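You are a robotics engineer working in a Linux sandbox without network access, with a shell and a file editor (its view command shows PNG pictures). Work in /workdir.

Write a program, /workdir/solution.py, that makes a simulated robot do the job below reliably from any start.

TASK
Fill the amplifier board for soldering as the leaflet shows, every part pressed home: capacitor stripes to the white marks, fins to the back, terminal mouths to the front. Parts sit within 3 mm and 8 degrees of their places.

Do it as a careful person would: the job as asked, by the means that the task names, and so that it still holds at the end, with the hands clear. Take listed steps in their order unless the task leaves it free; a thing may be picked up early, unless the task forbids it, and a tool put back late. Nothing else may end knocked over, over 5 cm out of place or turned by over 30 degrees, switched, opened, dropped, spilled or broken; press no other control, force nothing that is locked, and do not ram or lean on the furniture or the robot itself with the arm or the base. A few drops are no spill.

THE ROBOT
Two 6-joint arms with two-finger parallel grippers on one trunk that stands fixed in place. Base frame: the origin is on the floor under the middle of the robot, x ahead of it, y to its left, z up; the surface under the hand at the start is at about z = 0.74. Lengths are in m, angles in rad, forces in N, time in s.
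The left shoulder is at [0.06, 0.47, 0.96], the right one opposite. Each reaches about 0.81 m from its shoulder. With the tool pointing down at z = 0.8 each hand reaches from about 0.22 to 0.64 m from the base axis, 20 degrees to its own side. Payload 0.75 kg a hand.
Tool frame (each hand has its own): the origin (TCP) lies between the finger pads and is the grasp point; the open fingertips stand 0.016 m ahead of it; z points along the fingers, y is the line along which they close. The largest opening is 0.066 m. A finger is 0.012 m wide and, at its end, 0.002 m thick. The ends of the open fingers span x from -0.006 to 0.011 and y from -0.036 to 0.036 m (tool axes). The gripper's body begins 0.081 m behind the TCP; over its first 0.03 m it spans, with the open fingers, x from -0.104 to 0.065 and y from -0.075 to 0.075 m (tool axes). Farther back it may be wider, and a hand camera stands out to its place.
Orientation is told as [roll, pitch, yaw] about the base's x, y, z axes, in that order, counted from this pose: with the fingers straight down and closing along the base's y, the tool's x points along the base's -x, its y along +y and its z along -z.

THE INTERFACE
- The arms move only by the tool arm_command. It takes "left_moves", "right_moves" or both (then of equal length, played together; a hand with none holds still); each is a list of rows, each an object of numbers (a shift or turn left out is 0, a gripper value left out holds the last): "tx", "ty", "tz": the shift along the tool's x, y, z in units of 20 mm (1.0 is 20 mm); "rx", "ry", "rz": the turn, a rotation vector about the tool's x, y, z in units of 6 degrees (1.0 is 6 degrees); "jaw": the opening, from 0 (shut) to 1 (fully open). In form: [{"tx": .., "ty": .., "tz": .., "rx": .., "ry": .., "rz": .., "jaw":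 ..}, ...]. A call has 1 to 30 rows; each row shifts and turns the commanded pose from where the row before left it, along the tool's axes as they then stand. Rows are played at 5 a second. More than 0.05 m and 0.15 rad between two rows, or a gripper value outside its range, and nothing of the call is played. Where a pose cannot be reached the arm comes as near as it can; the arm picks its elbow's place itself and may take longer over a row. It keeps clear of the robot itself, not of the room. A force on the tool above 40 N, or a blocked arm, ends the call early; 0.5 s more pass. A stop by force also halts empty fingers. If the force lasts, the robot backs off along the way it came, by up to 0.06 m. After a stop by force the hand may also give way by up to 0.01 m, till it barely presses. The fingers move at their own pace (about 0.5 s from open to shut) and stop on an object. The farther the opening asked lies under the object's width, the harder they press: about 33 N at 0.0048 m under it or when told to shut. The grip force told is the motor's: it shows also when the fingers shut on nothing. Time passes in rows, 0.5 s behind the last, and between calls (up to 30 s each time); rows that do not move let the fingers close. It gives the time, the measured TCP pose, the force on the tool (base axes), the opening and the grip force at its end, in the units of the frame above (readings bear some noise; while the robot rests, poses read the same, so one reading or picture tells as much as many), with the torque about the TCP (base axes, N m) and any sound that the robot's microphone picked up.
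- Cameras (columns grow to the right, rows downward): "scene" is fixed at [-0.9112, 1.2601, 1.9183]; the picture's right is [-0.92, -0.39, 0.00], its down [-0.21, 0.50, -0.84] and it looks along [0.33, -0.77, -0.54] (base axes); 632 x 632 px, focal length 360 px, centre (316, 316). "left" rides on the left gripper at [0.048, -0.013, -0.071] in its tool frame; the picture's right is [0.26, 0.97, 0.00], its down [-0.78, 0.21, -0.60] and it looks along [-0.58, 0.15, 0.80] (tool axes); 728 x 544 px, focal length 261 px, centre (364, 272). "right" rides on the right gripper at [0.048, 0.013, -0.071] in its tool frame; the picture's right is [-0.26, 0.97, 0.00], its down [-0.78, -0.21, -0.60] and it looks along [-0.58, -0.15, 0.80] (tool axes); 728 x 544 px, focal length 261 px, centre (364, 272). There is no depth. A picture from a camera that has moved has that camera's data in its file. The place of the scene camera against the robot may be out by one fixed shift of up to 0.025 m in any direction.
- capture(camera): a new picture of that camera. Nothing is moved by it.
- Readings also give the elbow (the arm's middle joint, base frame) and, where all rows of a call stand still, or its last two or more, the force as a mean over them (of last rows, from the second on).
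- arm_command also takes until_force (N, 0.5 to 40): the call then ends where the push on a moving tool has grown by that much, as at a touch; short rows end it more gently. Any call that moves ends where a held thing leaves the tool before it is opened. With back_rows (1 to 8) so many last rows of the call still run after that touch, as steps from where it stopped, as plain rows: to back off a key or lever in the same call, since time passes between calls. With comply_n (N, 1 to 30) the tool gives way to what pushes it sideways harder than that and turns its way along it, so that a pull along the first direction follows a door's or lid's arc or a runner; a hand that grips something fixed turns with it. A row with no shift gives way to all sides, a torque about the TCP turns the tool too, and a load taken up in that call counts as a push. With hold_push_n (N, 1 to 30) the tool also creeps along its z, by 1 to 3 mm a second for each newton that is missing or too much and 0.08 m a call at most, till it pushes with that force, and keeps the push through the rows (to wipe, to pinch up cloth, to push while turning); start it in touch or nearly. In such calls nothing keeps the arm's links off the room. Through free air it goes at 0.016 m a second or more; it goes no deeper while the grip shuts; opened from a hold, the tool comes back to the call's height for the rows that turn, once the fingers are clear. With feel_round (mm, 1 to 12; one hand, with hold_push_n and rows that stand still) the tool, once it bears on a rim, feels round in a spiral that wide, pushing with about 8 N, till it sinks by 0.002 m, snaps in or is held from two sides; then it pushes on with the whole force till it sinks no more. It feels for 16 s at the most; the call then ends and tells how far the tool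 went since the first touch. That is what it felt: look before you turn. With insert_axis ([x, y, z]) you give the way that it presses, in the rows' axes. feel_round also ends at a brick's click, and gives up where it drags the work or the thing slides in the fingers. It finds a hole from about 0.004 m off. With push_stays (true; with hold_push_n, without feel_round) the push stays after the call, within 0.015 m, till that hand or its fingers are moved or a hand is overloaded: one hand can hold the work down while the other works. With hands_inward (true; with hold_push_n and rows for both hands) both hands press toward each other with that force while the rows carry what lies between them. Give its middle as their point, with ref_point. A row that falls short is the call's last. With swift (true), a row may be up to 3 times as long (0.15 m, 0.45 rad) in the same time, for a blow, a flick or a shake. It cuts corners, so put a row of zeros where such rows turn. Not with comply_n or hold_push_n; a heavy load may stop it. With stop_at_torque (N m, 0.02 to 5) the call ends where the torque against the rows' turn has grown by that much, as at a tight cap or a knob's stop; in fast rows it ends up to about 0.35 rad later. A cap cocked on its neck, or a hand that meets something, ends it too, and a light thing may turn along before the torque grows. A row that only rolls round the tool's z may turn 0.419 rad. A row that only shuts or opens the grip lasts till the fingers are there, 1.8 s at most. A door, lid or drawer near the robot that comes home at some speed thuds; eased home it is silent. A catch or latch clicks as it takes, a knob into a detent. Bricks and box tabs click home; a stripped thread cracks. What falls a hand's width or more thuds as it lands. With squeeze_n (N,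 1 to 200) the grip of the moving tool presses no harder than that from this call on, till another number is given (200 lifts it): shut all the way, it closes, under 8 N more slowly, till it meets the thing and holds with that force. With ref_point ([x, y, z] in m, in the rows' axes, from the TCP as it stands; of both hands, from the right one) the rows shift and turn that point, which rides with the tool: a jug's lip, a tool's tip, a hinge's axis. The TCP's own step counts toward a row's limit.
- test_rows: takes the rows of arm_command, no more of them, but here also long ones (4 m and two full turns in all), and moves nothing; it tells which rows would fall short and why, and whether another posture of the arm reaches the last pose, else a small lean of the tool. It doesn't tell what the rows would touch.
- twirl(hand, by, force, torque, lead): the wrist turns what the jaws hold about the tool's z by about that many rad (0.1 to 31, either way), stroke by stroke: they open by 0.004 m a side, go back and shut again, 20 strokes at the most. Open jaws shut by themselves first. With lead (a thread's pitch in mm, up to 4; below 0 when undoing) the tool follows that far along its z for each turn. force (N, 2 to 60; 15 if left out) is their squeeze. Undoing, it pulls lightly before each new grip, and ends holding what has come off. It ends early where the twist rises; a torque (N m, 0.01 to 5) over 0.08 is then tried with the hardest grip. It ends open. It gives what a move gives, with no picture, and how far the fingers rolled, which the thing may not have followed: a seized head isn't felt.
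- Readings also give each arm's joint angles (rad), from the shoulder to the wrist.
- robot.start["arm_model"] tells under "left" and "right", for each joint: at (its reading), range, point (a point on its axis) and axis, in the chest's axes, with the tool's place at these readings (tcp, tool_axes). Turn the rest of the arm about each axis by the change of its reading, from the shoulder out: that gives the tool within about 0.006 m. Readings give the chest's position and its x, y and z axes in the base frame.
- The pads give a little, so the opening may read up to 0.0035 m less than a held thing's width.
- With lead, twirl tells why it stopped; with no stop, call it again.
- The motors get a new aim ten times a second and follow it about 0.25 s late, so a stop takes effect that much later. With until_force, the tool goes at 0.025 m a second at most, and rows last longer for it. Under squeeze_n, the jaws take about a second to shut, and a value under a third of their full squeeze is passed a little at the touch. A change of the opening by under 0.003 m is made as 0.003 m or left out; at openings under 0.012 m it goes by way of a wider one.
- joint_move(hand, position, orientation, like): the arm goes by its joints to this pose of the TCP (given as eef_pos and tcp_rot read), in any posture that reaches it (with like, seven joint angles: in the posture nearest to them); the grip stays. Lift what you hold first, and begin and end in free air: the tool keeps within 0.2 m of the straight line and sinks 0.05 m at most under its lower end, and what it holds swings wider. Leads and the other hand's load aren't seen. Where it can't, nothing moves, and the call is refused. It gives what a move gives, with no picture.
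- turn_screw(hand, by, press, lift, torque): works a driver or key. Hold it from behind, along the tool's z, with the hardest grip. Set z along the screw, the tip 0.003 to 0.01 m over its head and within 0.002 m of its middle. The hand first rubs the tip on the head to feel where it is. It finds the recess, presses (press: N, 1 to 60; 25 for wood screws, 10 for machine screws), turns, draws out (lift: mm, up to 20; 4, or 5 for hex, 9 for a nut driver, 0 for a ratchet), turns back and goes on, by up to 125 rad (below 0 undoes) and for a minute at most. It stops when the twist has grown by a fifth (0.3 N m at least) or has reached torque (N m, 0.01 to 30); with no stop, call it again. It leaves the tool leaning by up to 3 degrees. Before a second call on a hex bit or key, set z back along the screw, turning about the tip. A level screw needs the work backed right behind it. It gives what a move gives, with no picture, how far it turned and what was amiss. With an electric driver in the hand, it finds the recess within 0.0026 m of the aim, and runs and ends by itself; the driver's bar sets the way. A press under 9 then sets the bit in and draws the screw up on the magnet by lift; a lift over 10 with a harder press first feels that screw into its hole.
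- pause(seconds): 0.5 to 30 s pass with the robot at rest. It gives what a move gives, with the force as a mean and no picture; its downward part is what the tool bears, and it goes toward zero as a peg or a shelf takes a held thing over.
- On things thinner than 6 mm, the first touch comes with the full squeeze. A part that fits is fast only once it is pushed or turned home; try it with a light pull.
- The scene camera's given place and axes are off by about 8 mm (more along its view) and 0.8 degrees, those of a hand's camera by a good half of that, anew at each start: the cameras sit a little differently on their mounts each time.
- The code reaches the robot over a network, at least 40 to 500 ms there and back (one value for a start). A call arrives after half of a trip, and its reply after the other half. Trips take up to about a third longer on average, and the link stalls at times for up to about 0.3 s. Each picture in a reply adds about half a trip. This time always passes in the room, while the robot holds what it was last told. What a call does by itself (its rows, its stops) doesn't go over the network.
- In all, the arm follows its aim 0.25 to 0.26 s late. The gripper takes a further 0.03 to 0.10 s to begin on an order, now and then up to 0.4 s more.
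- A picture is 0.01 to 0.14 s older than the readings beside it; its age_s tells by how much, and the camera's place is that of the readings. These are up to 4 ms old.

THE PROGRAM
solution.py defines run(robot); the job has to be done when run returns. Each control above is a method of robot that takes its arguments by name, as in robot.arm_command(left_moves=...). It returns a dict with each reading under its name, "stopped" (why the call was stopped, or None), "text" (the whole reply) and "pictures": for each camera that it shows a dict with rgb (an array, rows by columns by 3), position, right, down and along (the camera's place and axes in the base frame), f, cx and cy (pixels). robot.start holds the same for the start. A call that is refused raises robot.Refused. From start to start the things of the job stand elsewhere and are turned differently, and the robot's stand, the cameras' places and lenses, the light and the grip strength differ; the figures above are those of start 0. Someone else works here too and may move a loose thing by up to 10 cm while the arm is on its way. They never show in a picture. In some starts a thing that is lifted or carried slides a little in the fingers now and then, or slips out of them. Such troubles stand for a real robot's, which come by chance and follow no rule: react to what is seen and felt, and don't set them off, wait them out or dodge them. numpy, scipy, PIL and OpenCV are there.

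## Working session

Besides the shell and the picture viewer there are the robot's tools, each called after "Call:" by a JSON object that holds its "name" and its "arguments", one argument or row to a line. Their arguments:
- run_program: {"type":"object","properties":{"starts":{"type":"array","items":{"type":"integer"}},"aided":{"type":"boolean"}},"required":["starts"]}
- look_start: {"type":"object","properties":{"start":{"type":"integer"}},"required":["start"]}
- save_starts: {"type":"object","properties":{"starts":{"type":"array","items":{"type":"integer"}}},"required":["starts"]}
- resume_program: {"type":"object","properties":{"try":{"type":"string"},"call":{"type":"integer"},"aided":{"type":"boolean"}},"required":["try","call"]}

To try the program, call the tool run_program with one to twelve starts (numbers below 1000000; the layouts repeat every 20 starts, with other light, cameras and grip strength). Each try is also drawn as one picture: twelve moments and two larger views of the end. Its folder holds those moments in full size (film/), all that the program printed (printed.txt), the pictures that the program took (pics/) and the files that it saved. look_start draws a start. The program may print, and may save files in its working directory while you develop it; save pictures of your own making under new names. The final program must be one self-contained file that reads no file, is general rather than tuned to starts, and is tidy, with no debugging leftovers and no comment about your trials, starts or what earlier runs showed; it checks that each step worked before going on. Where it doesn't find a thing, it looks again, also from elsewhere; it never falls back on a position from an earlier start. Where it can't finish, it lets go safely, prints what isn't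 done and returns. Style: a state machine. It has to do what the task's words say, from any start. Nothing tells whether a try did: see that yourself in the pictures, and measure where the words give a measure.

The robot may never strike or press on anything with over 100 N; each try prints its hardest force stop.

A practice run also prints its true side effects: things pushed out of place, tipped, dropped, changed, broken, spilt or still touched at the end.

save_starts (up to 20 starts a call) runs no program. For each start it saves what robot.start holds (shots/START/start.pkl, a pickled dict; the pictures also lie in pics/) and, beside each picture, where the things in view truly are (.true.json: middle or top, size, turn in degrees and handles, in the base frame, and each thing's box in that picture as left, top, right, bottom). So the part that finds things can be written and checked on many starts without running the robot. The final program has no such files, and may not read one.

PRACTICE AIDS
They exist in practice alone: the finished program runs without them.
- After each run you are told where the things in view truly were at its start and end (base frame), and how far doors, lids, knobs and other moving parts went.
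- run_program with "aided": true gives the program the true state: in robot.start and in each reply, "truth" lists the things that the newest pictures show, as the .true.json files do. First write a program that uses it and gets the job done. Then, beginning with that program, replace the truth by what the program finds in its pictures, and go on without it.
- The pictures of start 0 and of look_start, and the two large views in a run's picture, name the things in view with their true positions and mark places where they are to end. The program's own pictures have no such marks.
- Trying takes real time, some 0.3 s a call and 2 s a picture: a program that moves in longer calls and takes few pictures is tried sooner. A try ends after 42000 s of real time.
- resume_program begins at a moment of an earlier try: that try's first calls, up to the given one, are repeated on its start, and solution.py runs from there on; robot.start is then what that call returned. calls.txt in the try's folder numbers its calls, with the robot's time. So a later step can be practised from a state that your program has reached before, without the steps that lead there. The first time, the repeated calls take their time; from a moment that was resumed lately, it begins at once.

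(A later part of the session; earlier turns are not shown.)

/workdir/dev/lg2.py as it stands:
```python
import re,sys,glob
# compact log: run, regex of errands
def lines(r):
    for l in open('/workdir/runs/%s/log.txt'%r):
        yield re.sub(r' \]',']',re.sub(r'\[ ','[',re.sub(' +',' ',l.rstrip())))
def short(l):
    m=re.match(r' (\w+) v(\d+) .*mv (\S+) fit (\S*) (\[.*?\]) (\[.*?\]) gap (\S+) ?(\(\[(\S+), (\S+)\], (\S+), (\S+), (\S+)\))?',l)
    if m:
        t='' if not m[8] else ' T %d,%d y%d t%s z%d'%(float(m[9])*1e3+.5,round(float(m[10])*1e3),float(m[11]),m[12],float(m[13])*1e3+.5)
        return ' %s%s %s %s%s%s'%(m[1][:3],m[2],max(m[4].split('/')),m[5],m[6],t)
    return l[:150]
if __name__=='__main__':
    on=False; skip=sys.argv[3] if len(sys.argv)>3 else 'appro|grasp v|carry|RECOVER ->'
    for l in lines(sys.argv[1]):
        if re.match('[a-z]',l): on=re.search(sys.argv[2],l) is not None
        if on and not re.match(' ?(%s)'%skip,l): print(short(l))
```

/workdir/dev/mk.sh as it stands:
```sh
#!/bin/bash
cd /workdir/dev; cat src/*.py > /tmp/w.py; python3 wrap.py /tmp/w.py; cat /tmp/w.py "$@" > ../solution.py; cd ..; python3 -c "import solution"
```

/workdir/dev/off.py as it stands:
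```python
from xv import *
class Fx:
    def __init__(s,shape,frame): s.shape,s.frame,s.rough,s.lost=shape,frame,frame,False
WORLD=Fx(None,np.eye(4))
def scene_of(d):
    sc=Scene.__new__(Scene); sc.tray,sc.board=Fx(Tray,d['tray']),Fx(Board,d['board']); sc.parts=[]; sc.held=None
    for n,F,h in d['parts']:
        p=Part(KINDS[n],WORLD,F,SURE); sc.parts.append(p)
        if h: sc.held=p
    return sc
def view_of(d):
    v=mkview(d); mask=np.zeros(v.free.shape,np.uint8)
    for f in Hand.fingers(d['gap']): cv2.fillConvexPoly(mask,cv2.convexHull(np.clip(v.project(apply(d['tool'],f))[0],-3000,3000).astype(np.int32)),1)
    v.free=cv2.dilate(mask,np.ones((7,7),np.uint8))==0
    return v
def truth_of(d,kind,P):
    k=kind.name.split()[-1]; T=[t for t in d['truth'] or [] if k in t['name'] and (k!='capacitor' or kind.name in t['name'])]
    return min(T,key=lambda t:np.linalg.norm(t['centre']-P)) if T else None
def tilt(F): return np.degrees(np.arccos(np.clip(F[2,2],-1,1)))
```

View /tmp/m1.png

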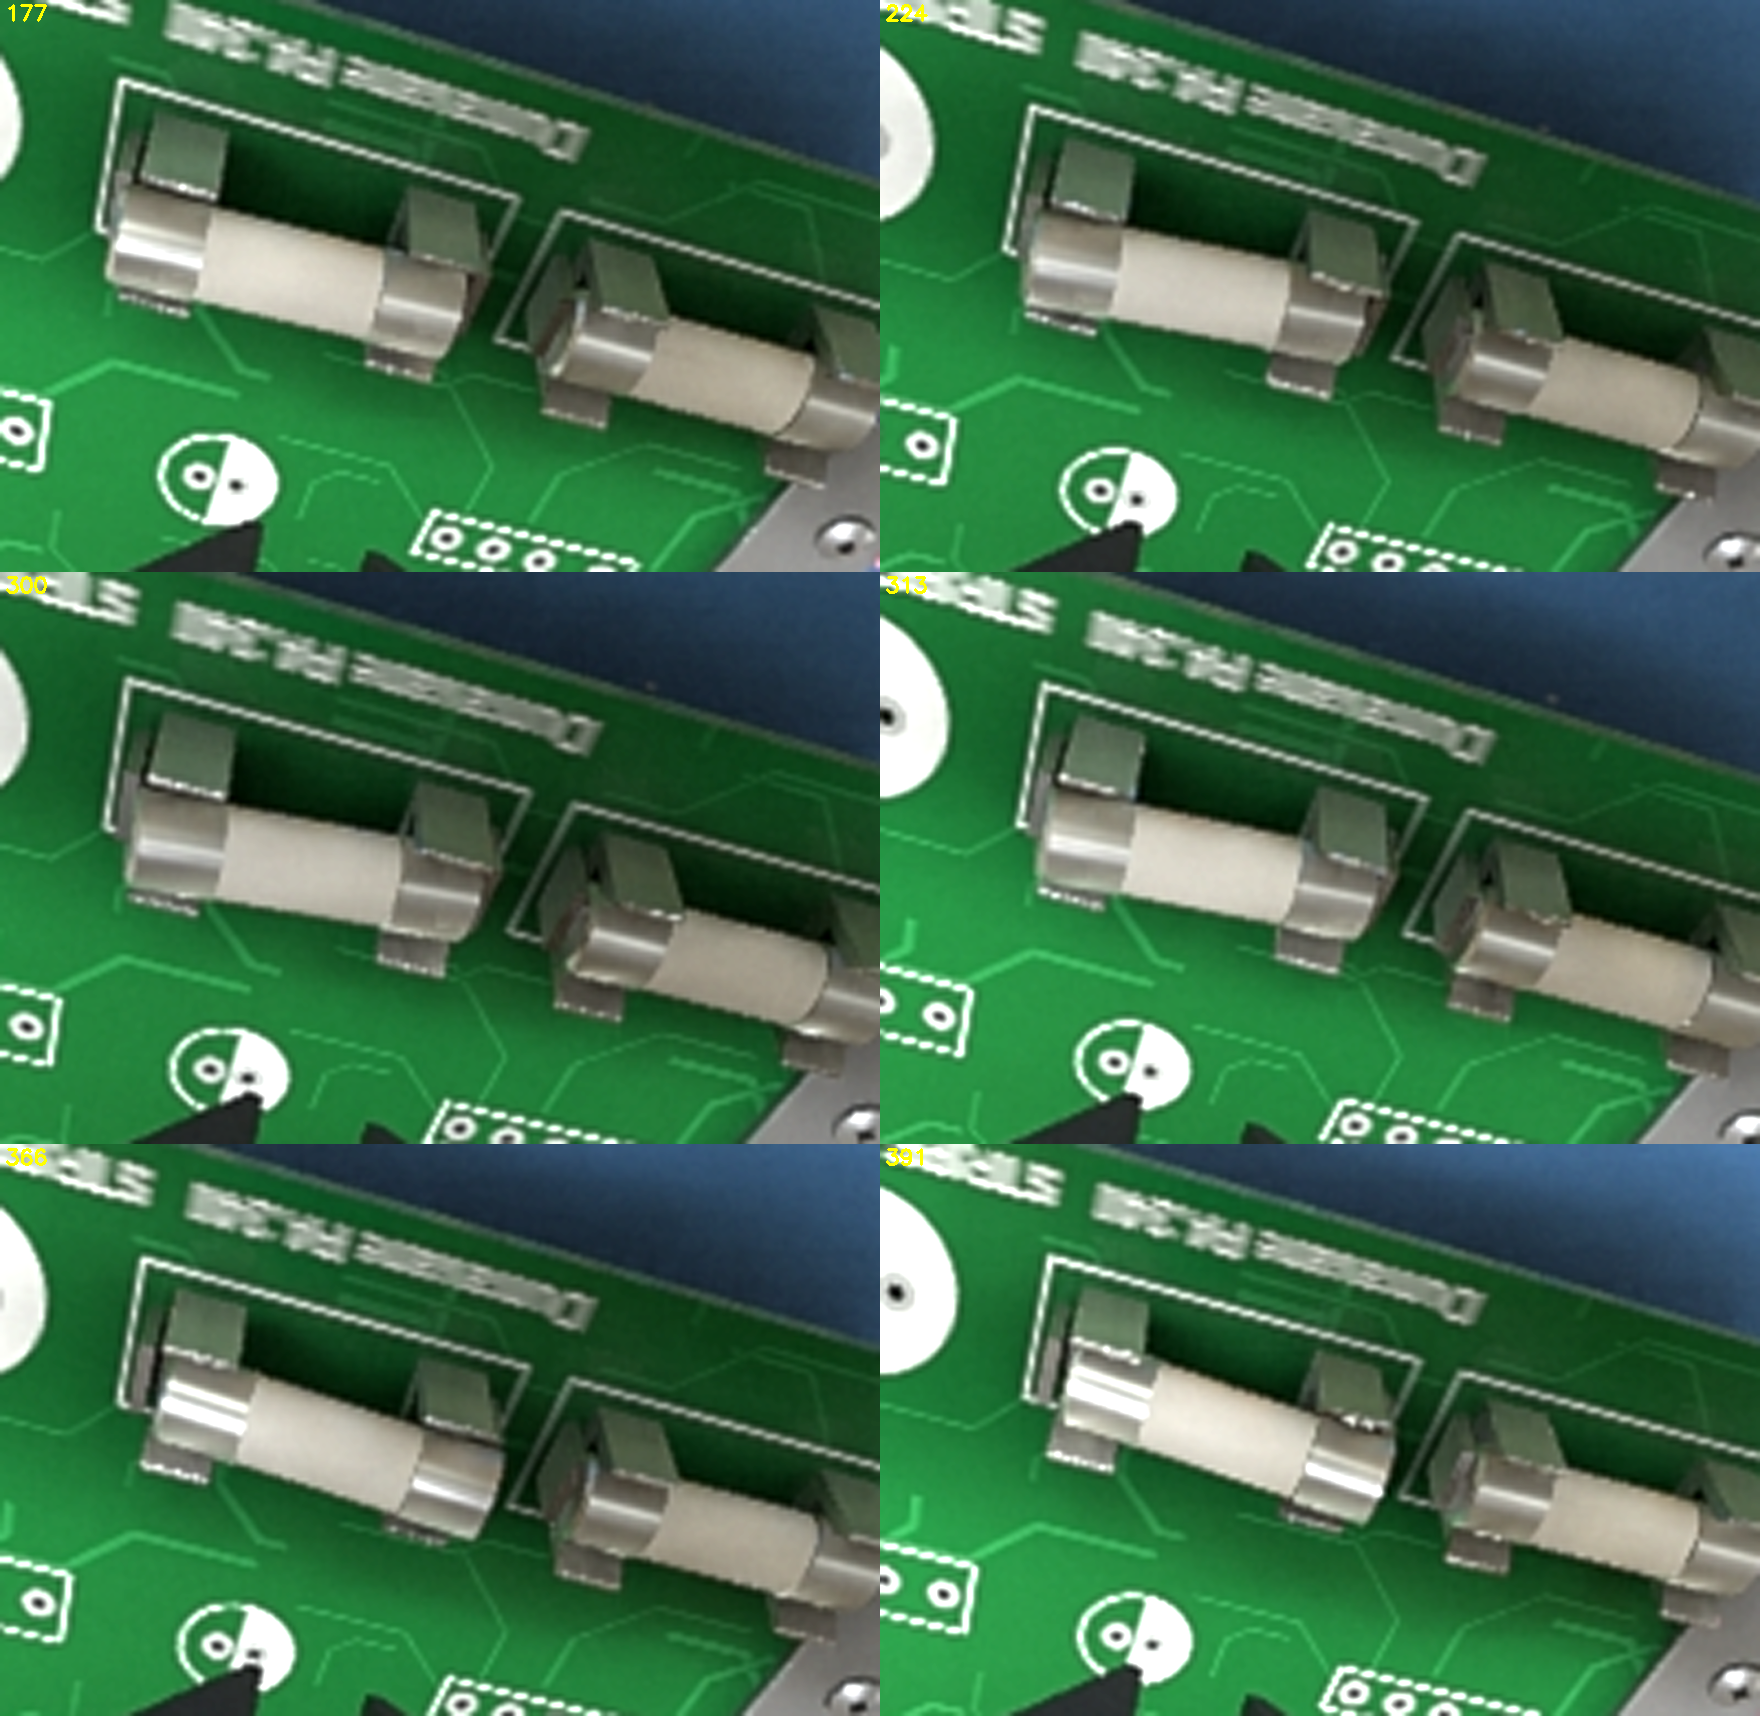

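```bash
cd /workdir/dev; sed -n 476,483p ../solution.py; grep -n "^class Worker" ../solution.py; sed -n 1935,2120p ../solution.py; sed -n 2313,2380p ../solution.py
```

```text
    return marks


FUSE = Kind("fuse", (), [Roll(4.95, 9.6, 18.8, 5), Roll(4.95, -18.8, -9.6, 5), Roll(4.75, -9.6, 9.6, 5)], polar=False,
            holds=[(90, (0, 0), 9.5, 0, 22)])
TERMINAL = Kind("terminal block", (5, -5), [block(12.7, 19.5, 18.7)],
                [(EZ, arc(mm(0, y, 19.8), 2.75 * MM, STEP, (1, 0.7, 0), pitch=FINE)) for y in (5, -5)]
                + [(-EX, patch(mm(-6.35, y, 6), mm(0, 3.2, 0), mm(0, 0, 3.6), (0, -0.3, -1))) for y in (5, -5)])
1788:class Worker:

    def fit_held(self, views, hold):
        """Fit the held part to views with different backgrounds.

        Returns how well the last view agrees with its pose, and that pose.
        """
        part, (relative, doubt) = self.held, hold
        for view in views:
            view.camera = self.arm.tool @ self.arm.mount
        frame = self.scene.fit_part(views, part.kind, self.arm.tool @ relative, doubt, part, alike=True).frame
        return self.scene.fit_part(views[-1:], part.kind, frame, spread(0.1 * MM, 0.3 * DEG), part).agreement, frame

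    def check_held(self):
        """Look how the part lies between the fingers. Returns whether it is seen."""
        arm, part = self.arm, self.held
        if arm.gap < 2 * MM:
            raise Trouble(f"the {part.kind.name} has left the fingers")
        if arm.gap < self.gap_at_grasp - 1.0 * MM and not part.kind.round:
            self.lay_flat(part)
            self.doubt_hold(2 * MM, 5 * DEG)
        view = self.look()
        agreement, frame = self.fit_held(self.views[-3:] + [view], self.hold)
        if agreement < 0.55 or self.strained:        # it may have slid, but it hardly swings in free air
            cost_of_swing = 0 if self.strained or part.fallen else (0.025 if self.views else 0.005) / DEG
            best, expected = agreement + 0.09, frame
            for angle, pivot in np.array([(0, 1.5), (0, 5), (-9, 5), (9, 5), (-18, 5), (18, 5)]) * DEG:
                hold = self.swung(angle, 3 * MM, pivot)
                better, slid = self.fit_held([view], hold)
                merit = better - cost_of_swing * np.linalg.norm(difference(slid, expected)[3:])
                if merit > best:
                    best, agreement, frame, self.hold, self.views = merit, better, slid, hold, []
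        self.strained = False
        if agreement > SEEN:
            self.views.append(view)
            part.give(arm, frame)
        return agreement > SEEN

    def lay_flat(self, part):
        """The fingers have closed further, so the part has turned between them until its sides lie on the pads."""
        heading, middle, *_ = min(part.kind.holds[:2], key=lambda hold: abs(hold[2] * MM - self.arm.gap - 1 * MM))
        closing, middle = part.relative[1, :3], pose(mm(*middle, 0))
        turn = (np.arctan2(-closing[0], closing[1]) - heading * DEG + np.pi / 2) % np.pi - np.pi / 2
        part.relative = part.relative @ middle @ pose(axes=rot(turn * EZ)) @ inv(middle)
        self.gap_at_grasp = self.arm.gap

    def land(self, tool, point, height, leeway):
        """Lower a point of the tool to a height over its place in a pose, aiming off by how it missed before.

        leeway holds the misses that are allowed, as two vectors in its columns.
        """
        aim = tool
        for attempt in range(12):
            self.trim(raised(aim, height + 8 * MM), point, 0.8 * MM, 2.5 * MM, 4)
            self.go(raised(aim, height), 4 * MM, learn=False)
            miss = self.miss(tool, point) * (1, 1, 0)
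            if np.linalg.norm(np.linalg.pinv(leeway) @ miss) < 1 + 0.07 * attempt:
                return
            aim = pose(-0.45 * np.clip(miss, -1.5 * MM, 1.5 * MM)) @ aim
            self.go(raised(aim, height + 11 * MM), learn=False)
        raise Trouble("the hand can't be brought down where it is wanted")

    def land_held(self, goal, leeway):
        """Lower the held part until its feet touch, within a leeway along the x and y of its goal."""
        part = self.held
        self.land(goal @ inv(part.relative), apply(part.relative, part.kind.feet.mean(0)), part.kind.depth - 2 * MM,
                  goal[:3, :2] * leeway)

    def sink(self, goal):
        """Lower the landed part onto a seat that takes no force. Returns the height that it was left at."""
        tool = goal @ inv(self.held.relative)
        self.go(raised(tool, -2 * MM), 3 * MM, learn=False)
        if self.miss(tool, Hand.PAD)[2] > 0:
            self.go(raised(tool, -3 * MM), 3 * MM, learn=False)
        return self.miss(tool, Hand.PAD)[2]

    def slide(self, landing, way):
        """Let the landed part settle, and slide it by a vector or until it meets something."""
        arm, part = self.arm, self.held
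        landed = raised(landing, part.kind.depth) @ inv(part.relative)
        for _, height in self.pressing(landed, Hand.PAD, (1, 1, 1.5, 2), np.zeros(3)):
            if height < 0.5 * MM:
                break
        start = arm.tool
        for force in (1, 2, 3, 4, 5.5, 7):
            arm.press(np.zeros(3), force * unit(way) - EZ, apply(arm.tool, Hand.PAD), 2)
            if (way - self.miss(start, Hand.PAD)) @ unit(way) < (0 if force < 4 else 0.8 * MM):
                break

    def pressing(self, tool, point, forces, drag, feet=None):
        """Press a point of the tool down ever harder.

        After each step, yields the force and the point's height over its place in a pose.
        The point is kept over that place, which moves by drag once it bears on the part. A held part can swing about
        the fingers' closing line, so the hand is braced where it overhangs the part's feet.
        """
        arm, ahead, start = self.arm, unit(np.cross(tool[:3, 1], EZ)), apply(tool, point)
        overhang = 0 if feet is None else np.clip(0, min((feet - start) @ ahead), max((feet - start) @ ahead))
        tall = 1 if feet is None else (start - feet[0])[2]
        rest, bias, forces, waits = start, 0.0, list(forces), 3
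        while forces:
            miss = apply(arm.tool, point) - rest
            bias = np.clip(bias - 700 * np.sign(miss @ ahead) * max(abs(miss @ ahead) - 0.5 * MM, 0), -3, 3)
            brace = np.sign(overhang) * max(forces[0] * abs(overhang) - self.GRIP_MOMENT, 0) / tall
            shift = -np.r_[1.2 * miss[:2], np.clip(miss[2], 0, 2 * MM)]
            if not arm.press(shift, (brace + bias) * ahead - forces[0] * EZ, rest + miss, 2):
                return
            rest = start + drag
            miss = apply(arm.tool, point) - rest
            yield forces[0], miss[2]
            if np.hypot(*miss[:2]) > 3 * MM + np.linalg.norm(drag) or arm.force[2] > 34:
                return
            if abs(miss @ ahead) > 1.5 * MM and waits:
                waits -= 1
            else:
                forces.pop(0)

    def press(self, goal, forces, drag, done):
        """Press the landed part until done() holds, or it stands on its pins, or the fingers slide on it.

        Returns whether it gave way.
        """
        part, heights, blocked = self.held, [], True
        for force, height in self.pressing(goal @ inv(part.relative), Hand.PAD, forces, drag,
                                           apply(goal, part.kind.feet)):
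            heights.append(height)
            blocked = height > part.kind.perch and heights[0] - height < 0.09 * MM * max(force - forces[0], 5)
            if done() or blocked and force > forces[0] or height < -2.5 * MM:
                break
        self.ease()
        return not blocked

    def sticks(self):
        """Whether the held part withstands a light pull."""
        start = self.arm.tool
        self.rise(10 * MM, 3 * MM)
        stuck = self.miss(start, Hand.PAD)[2] < 2.5 * MM
        if stuck:
            self.ease()
        return stuck

    def push(self, tool, forces, aside, done):
        """Push a part whose top leans aside with the fingertips, which are to end at this pose, until done() holds.

        Returns the last force.
        """
        force, start = 0, pose(0.6 * aside) @ tool
        self.land(start, Hand.TIP, 0.5 * MM, np.eye(3, 2) * 1.1 * MM)
        for force, height in self.pressing(start, Hand.TIP, forces, -0.6 * aside):
            if done() or height < -4 * MM:
                break
        self.ease()
        return force

    def ease(self):
        """Stop pressing; the board may have crept meanwhile."""
        self.arm.press(np.zeros(3), -1e-6 * EZ, apply(self.arm.tool, Hand.PAD), 2)
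        self.scene.board.doubt(1 * MM, 0.3 * DEG)
        self.strained = True

    def open(self):
        self.arm.play([], max(self.arm.gap + PLAY_ROUND_PART + 1 * MM, 14 * MM), still=1)


# ---------------------------------------------------------------- the job

class State(Enum):
    SURVEY = auto()         # find the tray and the board, and learn how the arms truly move
    STOCK = auto()          # find the parts
    SEARCH = auto()         # find a part that has fallen
    CHOOSE = auto()         # plan the next carry
    EXAMINE = auto()        # make sure which way round a part stands
    APPROACH = auto()       # look at the part from close by
    GRASP = auto()
    CARRY = auto()
    SET_DOWN = auto()       # on the tray, for a new grip
    INSERT = auto()         # set the pins into their holes
    SLIDE = auto()          # a fuse, against an end stop
    PRESS = auto()
    RELEASE = auto()
    PUSH = auto()           # with the fingertips, where the grip couldn't press the part home
    RECOVER = auto()
    LAY_DOWN = auto()       # let go of a part that no seat takes
    INSPECT = auto()
    FINISH = auto()
    DONE = auto()

    def grasp(self):
        part, grip, worker, arm = self.errand.part, self.errand.grip, self.worker, self.errand.arm
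        part.failed_grips.append(grip)      # until it has worked
        goal, top = part.where @ grip.tool, part.top_over(apply(grip.tool, Hand.PAD))
        worker.trim(raised(goal, top + 19 * MM), Hand.PAD, 1.5 * MM, 4 * MM)
        if top > 8 * MM:
            worker.go(raised(goal, top - 4 * MM), 6 * MM)
            if worker.miss(goal, Hand.PAD)[2] > top + 2 * MM:
                raise Trouble(f"a finger stands on the {part.kind.name}")
        worker.go(goal, 6 * MM)
        miss = worker.trim(goal, Hand.PAD, 1.0 * MM, 1.5 * MM)
        if np.hypot(*miss[:2]) > 2.5 * MM or miss[2] > 3 * MM:
            raise Trouble(f"the fingers don't get down to the {part.kind.name}")
        arm.play([], 0, still=1)
        if not -5 * MM < arm.gap - grip.width < 2 * MM or arm.gap < 2 * MM:
            raise Trouble(f"the fingers don't hold the {part.kind.name} as planned")
        worker.gap_at_grasp = max(arm.gap, grip.width - 1.4 * MM)
        part.give(arm, part.where)
        part.relative[1, 3] -= apply(part.relative, apply(grip.tool, Hand.PAD))[1]      # the fingers have centred it
        if part is self.place.part:
            self.errand.aim = self.errand.goal
            return State.PRESS
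        worker.doubt_hold(0.8 * MM, 2 * DEG)
        worker.rise(12 * MM, 4 * MM)
        worker.rise(self.hover() - 12 * MM)
        self.check_grip()
        return State.CARRY

    def true_grip(self):
        """The grip as it is seen. A fuse swings level in its clips, so for them the hand keeps its planned lean."""
        errand, tool = self.errand, inv(self.errand.part.relative)
        if errand.part.kind is FUSE and errand.fixture is self.scene.board:
            tool = pose(apply(tool, Hand.PAD), errand.grip.tool[:3, :3]) @ pose(-Hand.PAD)
        return Grip(tool, errand.arm.gap + 1 * MM)

    def check_grip(self):
        """Look how the part is held. For the board it has to be seen, and held so that the hand has room there."""
        errand = self.errand
        seen = self.worker.check_held()
        if errand.fixture is self.scene.board and not seen:
            raise Trouble(f"the {errand.part.kind.name} isn't seen between the fingers")
        tight = errand.fixture is self.scene.board and errand.part.kind is not FUSE
        if self.planner().room(errand.arm, self.true_grip(), errand.goal) < (-0.5 if tight else -3) * MM:
            raise Trouble(f"the {errand.part.kind.name} is held so that the hand has no room at its seat")

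    def carry(self):
        errand = self.errand
        self.worker.travel(raised(errand.goal @ self.true_grip().tool, self.hover()))
        self.check_grip()
        return State.INSERT if errand.fixture is self.scene.board else State.SET_DOWN

    def land(self, aim, leeway):
        """Look at the part just over its seat, twice where its hold is in doubt, and land it where aim() tells."""
        errand, worker = self.errand, self.worker
        for height in mm(12, 20, 12):
            worker.go(raised(aim() @ inv(errand.part.relative), errand.part.kind.depth + height), 8 * MM)
            self.check_grip()
            if len(worker.views) > 1:
                break
        worker.land_held(aim(), leeway)

    def set_down(self):
        errand, part = self.errand, self.errand.part
        rest, lying = errand.seat.copy(), errand.seat[2, 2] < 0.5
        rest[0, 3] = max(rest[0, 3], Tray.FRONT * MM)
        for low_enough in mm(2.5, 2.5, 3, 3.5, 4) * (2 if lying or part.kind is FUSE else 1):
            self.land(lambda: errand.goal, mm(0.8, 0.8) if lying else mm(0.65, 3))
            if self.worker.sink(errand.fixture.frame @ rest) < low_enough:
```

```bash
cd /workdir/dev; mkdir -p old/v34 && cp src/* old/v34/; ls hook*; cat dbg.py; cat fu.py; cat hook_fuse*.py | head -60
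```

```text
hook.py
hook_bench.py
hook_data.py
hook_drop.py
hook_lost.py
hook_res.py


# ---- development hooks
import pickle, time, os
np.set_printoptions(precision=1,suppress=True,linewidth=200)
class D: views=[]; calls=[]; truth=None; n=0; job=None; state=''; t0=time.time(); log=open('log.txt','w'); fits=[]
def say(*a): print(*a,file=D.log,flush=True)
class Rec:
    def __init__(s,robot): s.r=robot; s.start=robot.start; s.Refused=robot.Refused
    def __getattr__(s,k):
        def f(**kw):
            rep=getattr(s.r,k)(**kw); D.n+=1
            if rep.get('truth'): D.truth=rep['truth']
            extra=[l for l in rep['text'].split('\n') if 'out of reach' in l or not l.startswith(('left','right','chest','t:','taken','stops so far'))]
            if extra and extra!=['heard: snap']: say('     !',D.n,extra)
            D.calls.append((k,kw,{a:b for a,b in rep.items() if a not in('pictures','truth','text')}))
            return rep
        return f
def gdesc(T):
    R=T[:3,:3]; return 'hd %.0f ln %.0f h %.0f'%(np.degrees(np.arctan2(-R[0,1],R[1,1])),np.degrees(np.arcsin(R[2,0]*-1)),apply(T,Hand.PAD)[2]*1e3)
def wd(T): R=T[:3,:3]; return 'h%.0f l%.0f s%.0f'%(np.degrees(np.arctan2(-R[0,1],R[1,1])),np.degrees(np.arcsin(-R[2,0])),np.degrees(np.arcsin(R[2,1])))
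_ff=find_fallen
def find_fallen(scene,views,kind,point):
    F=_ff(scene,views,kind,point); T=inv(scene.tray.frame)
    say('   find',kind.name,apply(T,point)*1e3,'v%d-%d'%(len(D.views)-len(views),len(D.views)-1),None if F is None else (apply(T@F,kind.middle)*1e3,round(np.degrees(np.arccos(F[2,2]))),max(D.fits)),truth(Part(kind,scene.tray,pose(point))))
    return F
def truth(part):
    c=apply(part.where,mm(0,0,10)); T=[t for t in (D.truth or []) if part.kind.name.split()[-1] in t['name'] and (part.kind.name.split()[-1]!='capacitor' or part.kind.name in t['name'])]
    if not T: return ''
    t=min(T,key=lambda t:np.linalg.norm(t['centre']-c)); return t['centre'][:2],t['yaw'],t['tilt'],t['foot_top_z'][0]
def wrap(cls,name):
    def deco(g):
        f=getattr(cls,name); setattr(cls,name,lambda s,*a,**k:g(f,s,*a,**k))
    return deco
for _st in State:
    if _st is State.DONE: continue
    def _g(f,s,_n=_st.name):
        D.state=_n; D.job=s; n=D.n
        try: r=f(s)
        except Trouble as t: say('  TROUBLE',_n,t,'call',D.n); raise
        if _n=='CHOOSE' and r is State.APPROACH:
            e=s.errand; say('%s %s %s %s %s -> %s call %d t %.0f'%(e.part.kind.name,s.place.seats[0][:2,3]*1e3,e.part.relative[:2,3]*1e3,e.arm.name,'FALLEN '+wd(e.part.where@e.grip.tool)+' / '+wd(e.goal@e.grip.tool)+' bed'*int(e.seat[2,2]<.5) if e.part.fallen else gdesc(e.grip.tool),'board' if e.fixture is s.scene.board else e.seat[:2,3]*1e3,D.n,time.time()-D.t0))
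        if _n=='STOCK': say('stock',len(s.scene.parts),D.n,round(time.time()-D.t0),' '.join('%s%.0f,%.0f%s'%(p.kind.name[:4],*(p.relative[:2,3]*1e3),'f'*int(p.relative[0,0]<0)) for p in s.scene.parts if p.holder is s.scene.tray))
        if _n in('SEARCH','PUSH','INSPECT','EXAMINE','RECOVER','LAY_DOWN'): say('  ',_n,'->',r.name,D.n,'home',sum(p.home for p in s.places))
        if _n in('RELEASE','STOCK','FINISH','RECOVER','SEARCH'): save()
        if _n=='CHOOSE' and D.n>globals().get('CUT',1900): say('CUT'); return State.FINISH
        if _n=='PRESS' and r is State.RELEASE and not s.place.home: say('   released unsnapped')
        if _n=='RELEASE' and globals().get('LIMIT') and sum(p.home for p in s.places)>=LIMIT: return State.FINISH
        return r
    wrap(Job,_st.name.lower())(_g)
def save(): pickle.dump((D.views,D.calls),open('x.pkl','wb'))
def snap_parts(sc): return [(p.kind.name,p.where,isinstance(p.holder,Arm)) for p in sc.parts]
@wrap(Scene,'look')
def _(f,s,arm,fingers=False):
    c=inv(s.board.frame)@arm.tool; v=f(s,arm,fingers); D.moved=(apply(inv(s.board.frame)@arm.tool,Hand.PAD)-apply(c,Hand.PAD))*1e3; D.fits=[]
    D.look='v%d %s mv %.1f'%(len(D.views),'/'.join('%.2f'%x.agreement for x in v.fits),np.linalg.norm(D.moved))
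    D.views.append(dict(tag=D.state,camera=v.camera,gap=arm.gap,tool=arm.tool,f=v.f,hand=arm.name,truth=D.truth,n=D.n,board=s.board.frame,tray=s.tray.frame,parts=snap_parts(s),mount=arm.mount))
    if D.state in('SURVEY','STOCK') and (np.linalg.norm(D.moved)>3 or v.fits[-1].agreement<.5): say('   ',D.look,D.moved)
    return v
@wrap(Scene,'fit_part')
def _(f,s,*a,**k):
    r=f(s,*a,**k); D.fits.append('%.2f'%r.agreement); return r
def _seen(name):
    def g(f,s,*a,**k):
        part=a[0] if name=='spot' else s.held; F=part.relative
        try: return f(s,*a,**k)
        finally:
            d=difference(part.relative,F); D.views[-1]['parts']=snap_parts(s.scene)
            say('   %-5s'%D.state[:5].lower(),D.look,'fit','/'.join(D.fits),d[:3]*1e3,d[3:]/DEG,'gap %.1f'%(s.arm.gap*1e3),truth(part))
    wrap(Worker,name)(g)
_seen('spot'); _seen('check_held')
@wrap(Worker,'land')
def _(f,s,tool,point,height,leeway):
    n=D.n; go=s.go; ms=[]
    def g(goal,stride=20*MM,learn=True):
        go(goal,stride,learn)
        if stride==4*MM: ms.append('%.1f'%(np.hypot(*s.miss(tool,point)[:2])*1e3))
    s.go=g
    try: f(s,tool,point,height,leeway)
    finally: del s.go; say('     land',s.miss(tool,point)*1e3,'calls',D.n-n,'/'.join(ms))
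@wrap(Worker,'sink')
def _(f,s,goal):
    r=f(s,goal); say('     sink',s.miss(goal@inv(s.held.relative),Hand.PAD)*1e3); return r
@wrap(Worker,'pressing')
def _(f,s,tool,point,forces,drag,feet=None):
    ahead=unit(np.cross(tool[:3,1],EZ)); B=np.array([ahead,np.cross(EZ,ahead),EZ]); out=[]
    try:
        for force,h in f(s,tool,point,forces,drag,feet):
            out.append('%d:%.1f,%.1f,%.1f(%d)%s'%(force,*(B@s.miss(tool,point)*1e3),s.arm.force[2],'S'*s.arm.snapped())); yield force,h
    finally: say('     %s'%('inse' if feet is not None else 'settle' if forces[0]<2 else 'push '+gdesc(D.job.errand.grip.tool)),*out)
def run(robot):
    try: Job(Rec(robot)).run()
    finally: save(); print('calls',D.n,'time',round(time.time()-D.t0))
@wrap(Worker,'slide')
def _(f,s,landing,way):
    a=apply(s.arm.tool,Hand.PAD); n=D.n; f(s,landing,way); b=apply(s.arm.tool,Hand.PAD)-a; say('     slide %.1f of %.1f dz %.1f in %d'%(b@unit(way)*1e3,way[1]*1e3,b[2]*1e3,D.n-n),'S'*s.arm.snapped())
from off import *
import re
from lg2 import lines
for f in sorted(glob.glob('/workdir/runs/%s*/log.txt'%sys.argv[1])):
    r=f.split('/')[3]; on=False; last=None; V,_=loadx(r); o=r[-3:]; others=[]
    for l in lines(r):
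        if re.match('[a-z]',l):
            on=l.startswith('fuse')
            if on and 'board' in l: o+='\n   '+re.search(r'(left|right)',l)[1][0]+re.search(r'ln (\S+)',l)[1]
        p=re.match(' (inse|push) (hd|5:)',l)
        if p and not on and l.endswith('S'): others.append(int(l.split()[-1].split(':')[0]))
        if on and p: last=l
        if on and l.startswith(' slide'): w=l.split(); o+=' ~%s/%s,%s'%(w[1],w[3],w[5])
        m=re.match(r' \w+ v(\d+) ',l)
        if on and last and m:
            d=V[int(m[1])]; F=min((F for n,F,h in d['parts'] if n=='fuse'),key=lambda F:np.linalg.norm(F[:3,3]-d['tool'][:3,3])); t=truth_of(d,FUSE,F[:3,3]); R=inv(d['board'])@F
            st=re.findall(r'(\d+):\S+,\S+,(\S+)\(',last); o+=' |%s%s>%s@%s'%('P'*(' push' in last),st[0][1],st[-1][1],st[-1][0])
            if last.endswith('S'): o+='S'
            elif t:
                a=t['tilt']*DEG; art=5*(abs(np.cos(a))+abs(np.sin(a))-1)
                o+=' t%.0f,%.0f s%.0f'%(t['foot_top_z'][0]*1e3-796+art,t['foot_top_z'][1]*1e3-806-art,np.degrees(R[2,1]))
            last=None
    print(o[:900],'  others',np.percentile(others,[0,50,100]) if others else '')cat: 'hook_fuse*.py': No such file or directory
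```

```bash
cd /workdir/dev; grep -n "landings" ../solution.py | head; grep -n "^class Kind" -A52 ../solution.py | grep -n -i -E "landing|depth|perch|leeway|feet|middle|top"; grep -n "    def press(self, shift" -B2 -A32 ../solution.py; grep -n "^def pushes" -A18 ../solution.py; grep -n "^def upright_grips" -A22 ../solution.py; grep -n -i "clip" ../solution.py | grep -v np.clip
```

```text
406:    landings are the aims of one landing after another, across and along the closing line.
425:            self.landings = mm((0, 0), (0, 0), (1, 0), (-1, 0), (0, 1), (0, -1))
429:            self.landings = mm((0.5, 0), (0.1, 0), (0.5, 0.6), (1.5, 0), (1, -0.8), (2.3, 0))
1580:        self.landings, self.aim, self.drag = 0, None, np.zeros(3)
2393:        closing, (across, along) = unit(tool[:3, 1] * (1, 1, 0)), errand.part.kind.landings[errand.landings]
2403:        if errand.landings == len(errand.part.kind.landings):
2418:        self.worker.slide(self.landing(), way * (FUSE.landings[errand.landings, 0] + 1 * MM))
2421:        over_stop, stuck_short = beyond > 2.2 * MM, beyond < -0.75 * MM and errand.landings < 2
2423:            errand.landings += 1
2436:        errand.landings += 1
5:402-    feet are the points that touch first; from there it has depth to go. Above its perch, it may stand on something.
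6:403-    top is where the fingertips press it home.
7:404-    holds tell how the fingers may close on it: heading in degrees, middle, width, a cost, and the push it bears.
8:405-    leeway is how far beside its seat it may land.
9:406-    landings are the aims of one landing after another, across and along the closing line.
12:409-    def __init__(self, name, pins, solids, marks=(), polar=True, holds=None, top=0.0, looks=None, firmness=26):
22:419-            depth, width = (body.high - body.low)[:2] / MM
23:420-            holds = [(0, (0, 0), width, 3, firmness), (90, (0, 0), depth, 0, firmness)]
26:423-            self.feet = np.outer(self.pins, EY) - PIN_LENGTH * EZ
27:424-            self.depth, self.perch, self.leeway = PIN_LENGTH, 3.5 * MM, mm(0.7, 0.7)
28:425-            self.landings = mm((0, 0), (0, 0), (1, 0), (-1, 0), (0, 1), (0, -1))
30:427-            self.feet = mm((0, 15, 0), (0, -15, 0))
31:428-            self.depth, self.perch, self.leeway = 3.5 * MM, 4.4 * MM, mm(1.1, 0.7)
32:429-            self.landings = mm((0.5, 0), (0.1, 0), (0.5, 0.6), (1.5, 0), (1, -0.8), (2.3, 0))
35:432-        self.skin = skin(np.vstack([rim] + [self.feet]), 4 * MM)
40:437-        self.middle = (rim.min(0) + rim.max(0)) / 2
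41:438-        self.top = mm(top, 0, 0) + self.height * EZ
53:450-    top, stripe, bright = mm(0, 0, height + 0.05), 33 * DEG, (1, 1, 0.5)
935-        return played
936-
937:    def press(self, shift, force, point, rows=1):
938-        """Aim at the tool's pose moved by a shift, and beyond it by what the joints give under a force at a point."""
939-        jacobian = lever(point - self.tool[:3, 3]) @ self.chain.forward(self.joints + self.bend(self.joints))[1]
940-        motion = np.linalg.solve(jacobian.T @ jacobian + np.diag([0, 1, 1, 0, 0, 0]) * 1e-3, jacobian[:3].T @ shift)
941-        torque = jacobian[:3].T @ force
942-        way = np.clip((motion + torque / self.STIFFNESS) / (2 * self.PLAY), -1, 1)
943-        way[1] = np.sign(torque[1])
944-        aim = (self.joints + motion + self.lead.mean(0) + way * (self.lead[1] - self.lead[0]) / 2
945-               + torque / self.STIFFNESS)
946-        aim = np.clip(aim, self.chain.range[:, 0] + 0.01, self.chain.range[:, 1] - 0.01)
947-        return self.play([self.aim + (aim - self.aim) * (i + 1) / rows for i in range(rows)])
948-
949-    def line(self, goal, stride=0.02):
950-        """The joints along the straight line to a pose of the tool; None where it leaves the arm's reach."""
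951-        start, joints, path = self.tool, self.joints, []
952-        step = difference(goal, start)
953-        count = int(np.ceil(max(np.linalg.norm(step[:3]) / stride, np.linalg.norm(step[3:]) / 0.1, 1e-9)))
954-        for i in range(1, count + 1):
955-            joints = self.joints_for(nudged(start, step * i / count), joints)
956-            if joints is None:
957-                return None
958-            path.append(joints)
959-        return path if self.allows(joints) else None
960-
961-    def creep(self, goal, point):
962-        """The joints that bring a point of the tool to its place in a pose nearby.
963-
964-        Where the shoulder would have to rise only a little it stays: its wide play would make the tool jump.
965-        """
966-        tool, weights = self.tool, np.array([1, 1, 0.3, 0.15, 0.15, 0.15])
967-        jacobian = (weights[:, None]
968-                    * (lever(tool[:3, :3] @ point) @ self.chain.forward(self.joints + self.bend(self.joints))[1]))
969-        error = weights * difference(goal @ pose(point), tool @ pose(point))
1547:def pushes(kind):
1548-    """All ways to set the fingertips on a part, the best first: far apart along its pins, to keep it level."""
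1549-    grips = [Grip(pose(kind.top, hand_axes(heading, lean)) @ pose(-Hand.TIP), gap,
1550-                  lean + 15 * abs(np.sin(heading * DEG)) + 2 * (14 - gap / MM), opening=gap)
1551-             for heading in range(0, 360, 15) for gap in [straddle(kind, heading)] for lean in range(0, 61, 3)]
1552-    return sorted(grips, key=lambda grip: grip.cost)
1553-
1554-
1555-class Place:
1556-    """A place on the board: its seats (one or both ways round), the part in it, and whether that is home."""
1557-
1558-    def __init__(self, kind, x, y):
1559-        seat = pose(mm(x, y, 0) + FUSE_SEAT * (kind is FUSE))
1560-        self.kind, self.seats = kind, [seat] if kind.polar else [seat, seat @ HALF_TURN]
1561-        self.part, self.home, self.failures, self.pushes = None, False, 0, 0
1562-        self.doubt = CLIPPED if kind is FUSE else LEANING
1563-
1564-    def seat_for(self, relative):
1565-        """The seat that a part with this pose on the board is turned toward."""
1508:def upright_grips(kind):
1509-    """All grips from above, the best first: those that lean little and hold low."""
1510-    grips = [Grip(pose((np.r_[middle, 0] + pad) * MM, hand_axes(heading + turn, lean)) @ pose(-Hand.PAD), width * MM,
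1511-                  cost + abs(lean) + 0.8 * max(pad[2] - 9, 0) + 3 * (lean < 0), firmness)
1512-             for heading, middle, width, cost, firmness in kind.holds for turn in (0, 180) for lean in range(-30, 61, 3)
1513-             for pad in pad_places(kind, heading + turn, lean)]
1514-    return sorted(grips, key=lambda grip: grip.cost)
1515-
1516-
1517-def fallen_grips(kind, up):
1518-    """The grips from above on a part that lies with this direction of its own up, the best first."""
1519-    low, high = kind.skin.min(0), kind.skin.max(0)
1520-    heights = [kind.middle[2]] if kind is FUSE else np.linspace(7 * MM, kind.height - 5 * MM, 3)
1521-    holds = [(rot(heading * DEG * EZ), mm(*middle, 0) + height * EZ, width * MM, min(cost, 15))
1522-             for heading, middle, width, cost, _ in kind.holds for height in heights if kind.round or heading % 90 == 0]
1523-    if kind is FUSE:        # the hold by its ends
1524-        holds.append((np.eye(3), kind.middle, high[1] - low[1], 15))
1525-    else:
1526-        holds.append((rot(90 * DEG * EX), (low + high) / 2 * EZ, high[2] - low[2], 45))
1527-    grips = []
1528-    for (across, pad, width, cost), turn, lean in product(holds, (0, 180), range(-180, 180, 6)):
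1529-        axes = across @ hand_axes(turn, lean)
1530-        slant, skew = np.arccos(np.clip(-up @ axes[:, 2], -1, 1)) / DEG, np.arcsin(min(abs(up @ axes[:, 1]), 1)) / DEG
518:FUSE_SEAT = mm(0, 0.25, 4.5)     # where a fuse lies in its clips, from the middle of their print
555:    clips = [Box((-50.5, y + side * 9.8, 0), (-35.5, y + side * 21.5, 14.5)) for _, _, y in LEAFLET[0]
557:    solids = [plate] + holder + clips
998:CLIPPED = spread(mm(0.3, 1.2, 2.0), np.array([5, 0.1, 1]) * DEG)          # and that of a fuse in its clips
1331:                                  (board, [Board.face], GREEN), (board, Board.holder[1:] + Board.clips, UNKNOWN)):
1501:    if kind is FUSE:        # so that the leaning fingers stand midway between the clips
1562:        self.doubt = CLIPPED if kind is FUSE else LEANING
2342:        """The grip as it is seen. A fuse swings level in its clips, so for them the hand keeps its planned lean."""
2391:        """The pose that this try's landing aims at. A fuse comes down one end first, short of that clip's end stop."""
```

```bash
cd /workdir/dev; printf 'LIMIT=2\nCUT=900\nJob.TRIES=16\n' > hook_fuse.py; ./mk.sh dbg.py hook_fuse.py; ./py fu.py 032 | cut -c1-260
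```

```text
323
   l12 ~1.0/1.7,-1.4 |3.4>-1.6@14S
   l21 ~1.1/1.7,-1.3 |2.3>-0.9@14S   others [10. 14. 18.]
324
   l12 ~1.9/1.7,-0.8 |3.8>-2.8@18 t1,1 s-1
   l18 ~0.7/1.7,-1.8 |3.2>-3.5@22S   others [10. 14. 19.]
325
   l9 ~2.1/1.7,-2.6 |3.4>-0.5@10S
   l18 ~1.4/1.7,-2.3 |1.4>-1.6@14S   others [10. 14. 18.]
326
   l9 ~1.0/1.7,-3.2 |2.3>-0.2@14S
   l21 ~0.9/1.7,-0.8 |2.0>-1.3@14S   others [10. 14. 22.]
327
   l9 ~1.9/1.7,-1.3 |1.3>-1.0@14S
   l18 ~1.2/1.7,-2.0 |2.2>-0.7@22 t-0,0 s-6 |P-3.0>-3.0@5S   others [10. 14. 18.]
328
   l12 ~1.0/1.7,-2.3 |2.0>-1.4@10S
   l18 ~-0.5/1.7,-2.4 |3.1>-4.0@22 t0,5 s-8 |P0.4>-0.1@26 t0,5 s-7
   l21 ~0.4/1.7,-0.9 |4.2>-1.2@14S   others [10. 14. 22.]
329
   l6 ~2.2/1.7,-2.6 |1.2>-0.4@22 t-0,3 s-6 |P-1.9>-3.5@10S
   l21 ~2.0/1.7,-1.2 |3.0>-1.7@14S   others [10. 14. 18.]
330
   l9 ~1.9/1.7,-0.7 |3.9>-4.6@22S
   l18 ~1.1/1.7,-1.6 |1.3>-0.8@10S   others [10. 14. 22.]
331
   l6 ~1.0/1.7,-1.8 |2.0>-2.4@14S
   l18 ~1.6/1.7,-1.4 |2.5>-1.5@18S   others [10. 14. 22.]
332
   l12 ~0.2/1.7,-1.5 |3.3>-1.9@14S
   l21 ~-0.4/1.7,-1.7 |2.8>-3.1@18 t0,5 s-10 |P0.8>-0.8@32 t0,5 s-8
   l21 ~0.1/1.7,-4.0 |1.4>-3.9@18 t-0,5 s-7 |P0.5>-0.1@32 t0,5 s-6
   l21 ~1.0/1.7,-4.3 |2.7>-1.5@14S   others [10. 14. 18.]
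333
   l6 ~1.1/1.7,-3.2 |0.7>-1.6@22 t-0,1 s-6 |P-3.5>-3.5@5S
   l21 ~1.1/1.7,-2.5 |2.1>-1.2@22 t-0,2 s-5 |P-3.3>-3.3@5S   others [10. 14. 22.]
334
   l12 ~2.0/1.7,-2.8 |3.2>-0.9@14S
   l21 ~1.1/1.7,-1.2 |3.1>-1.3@14S   others [10. 14. 22.]
```

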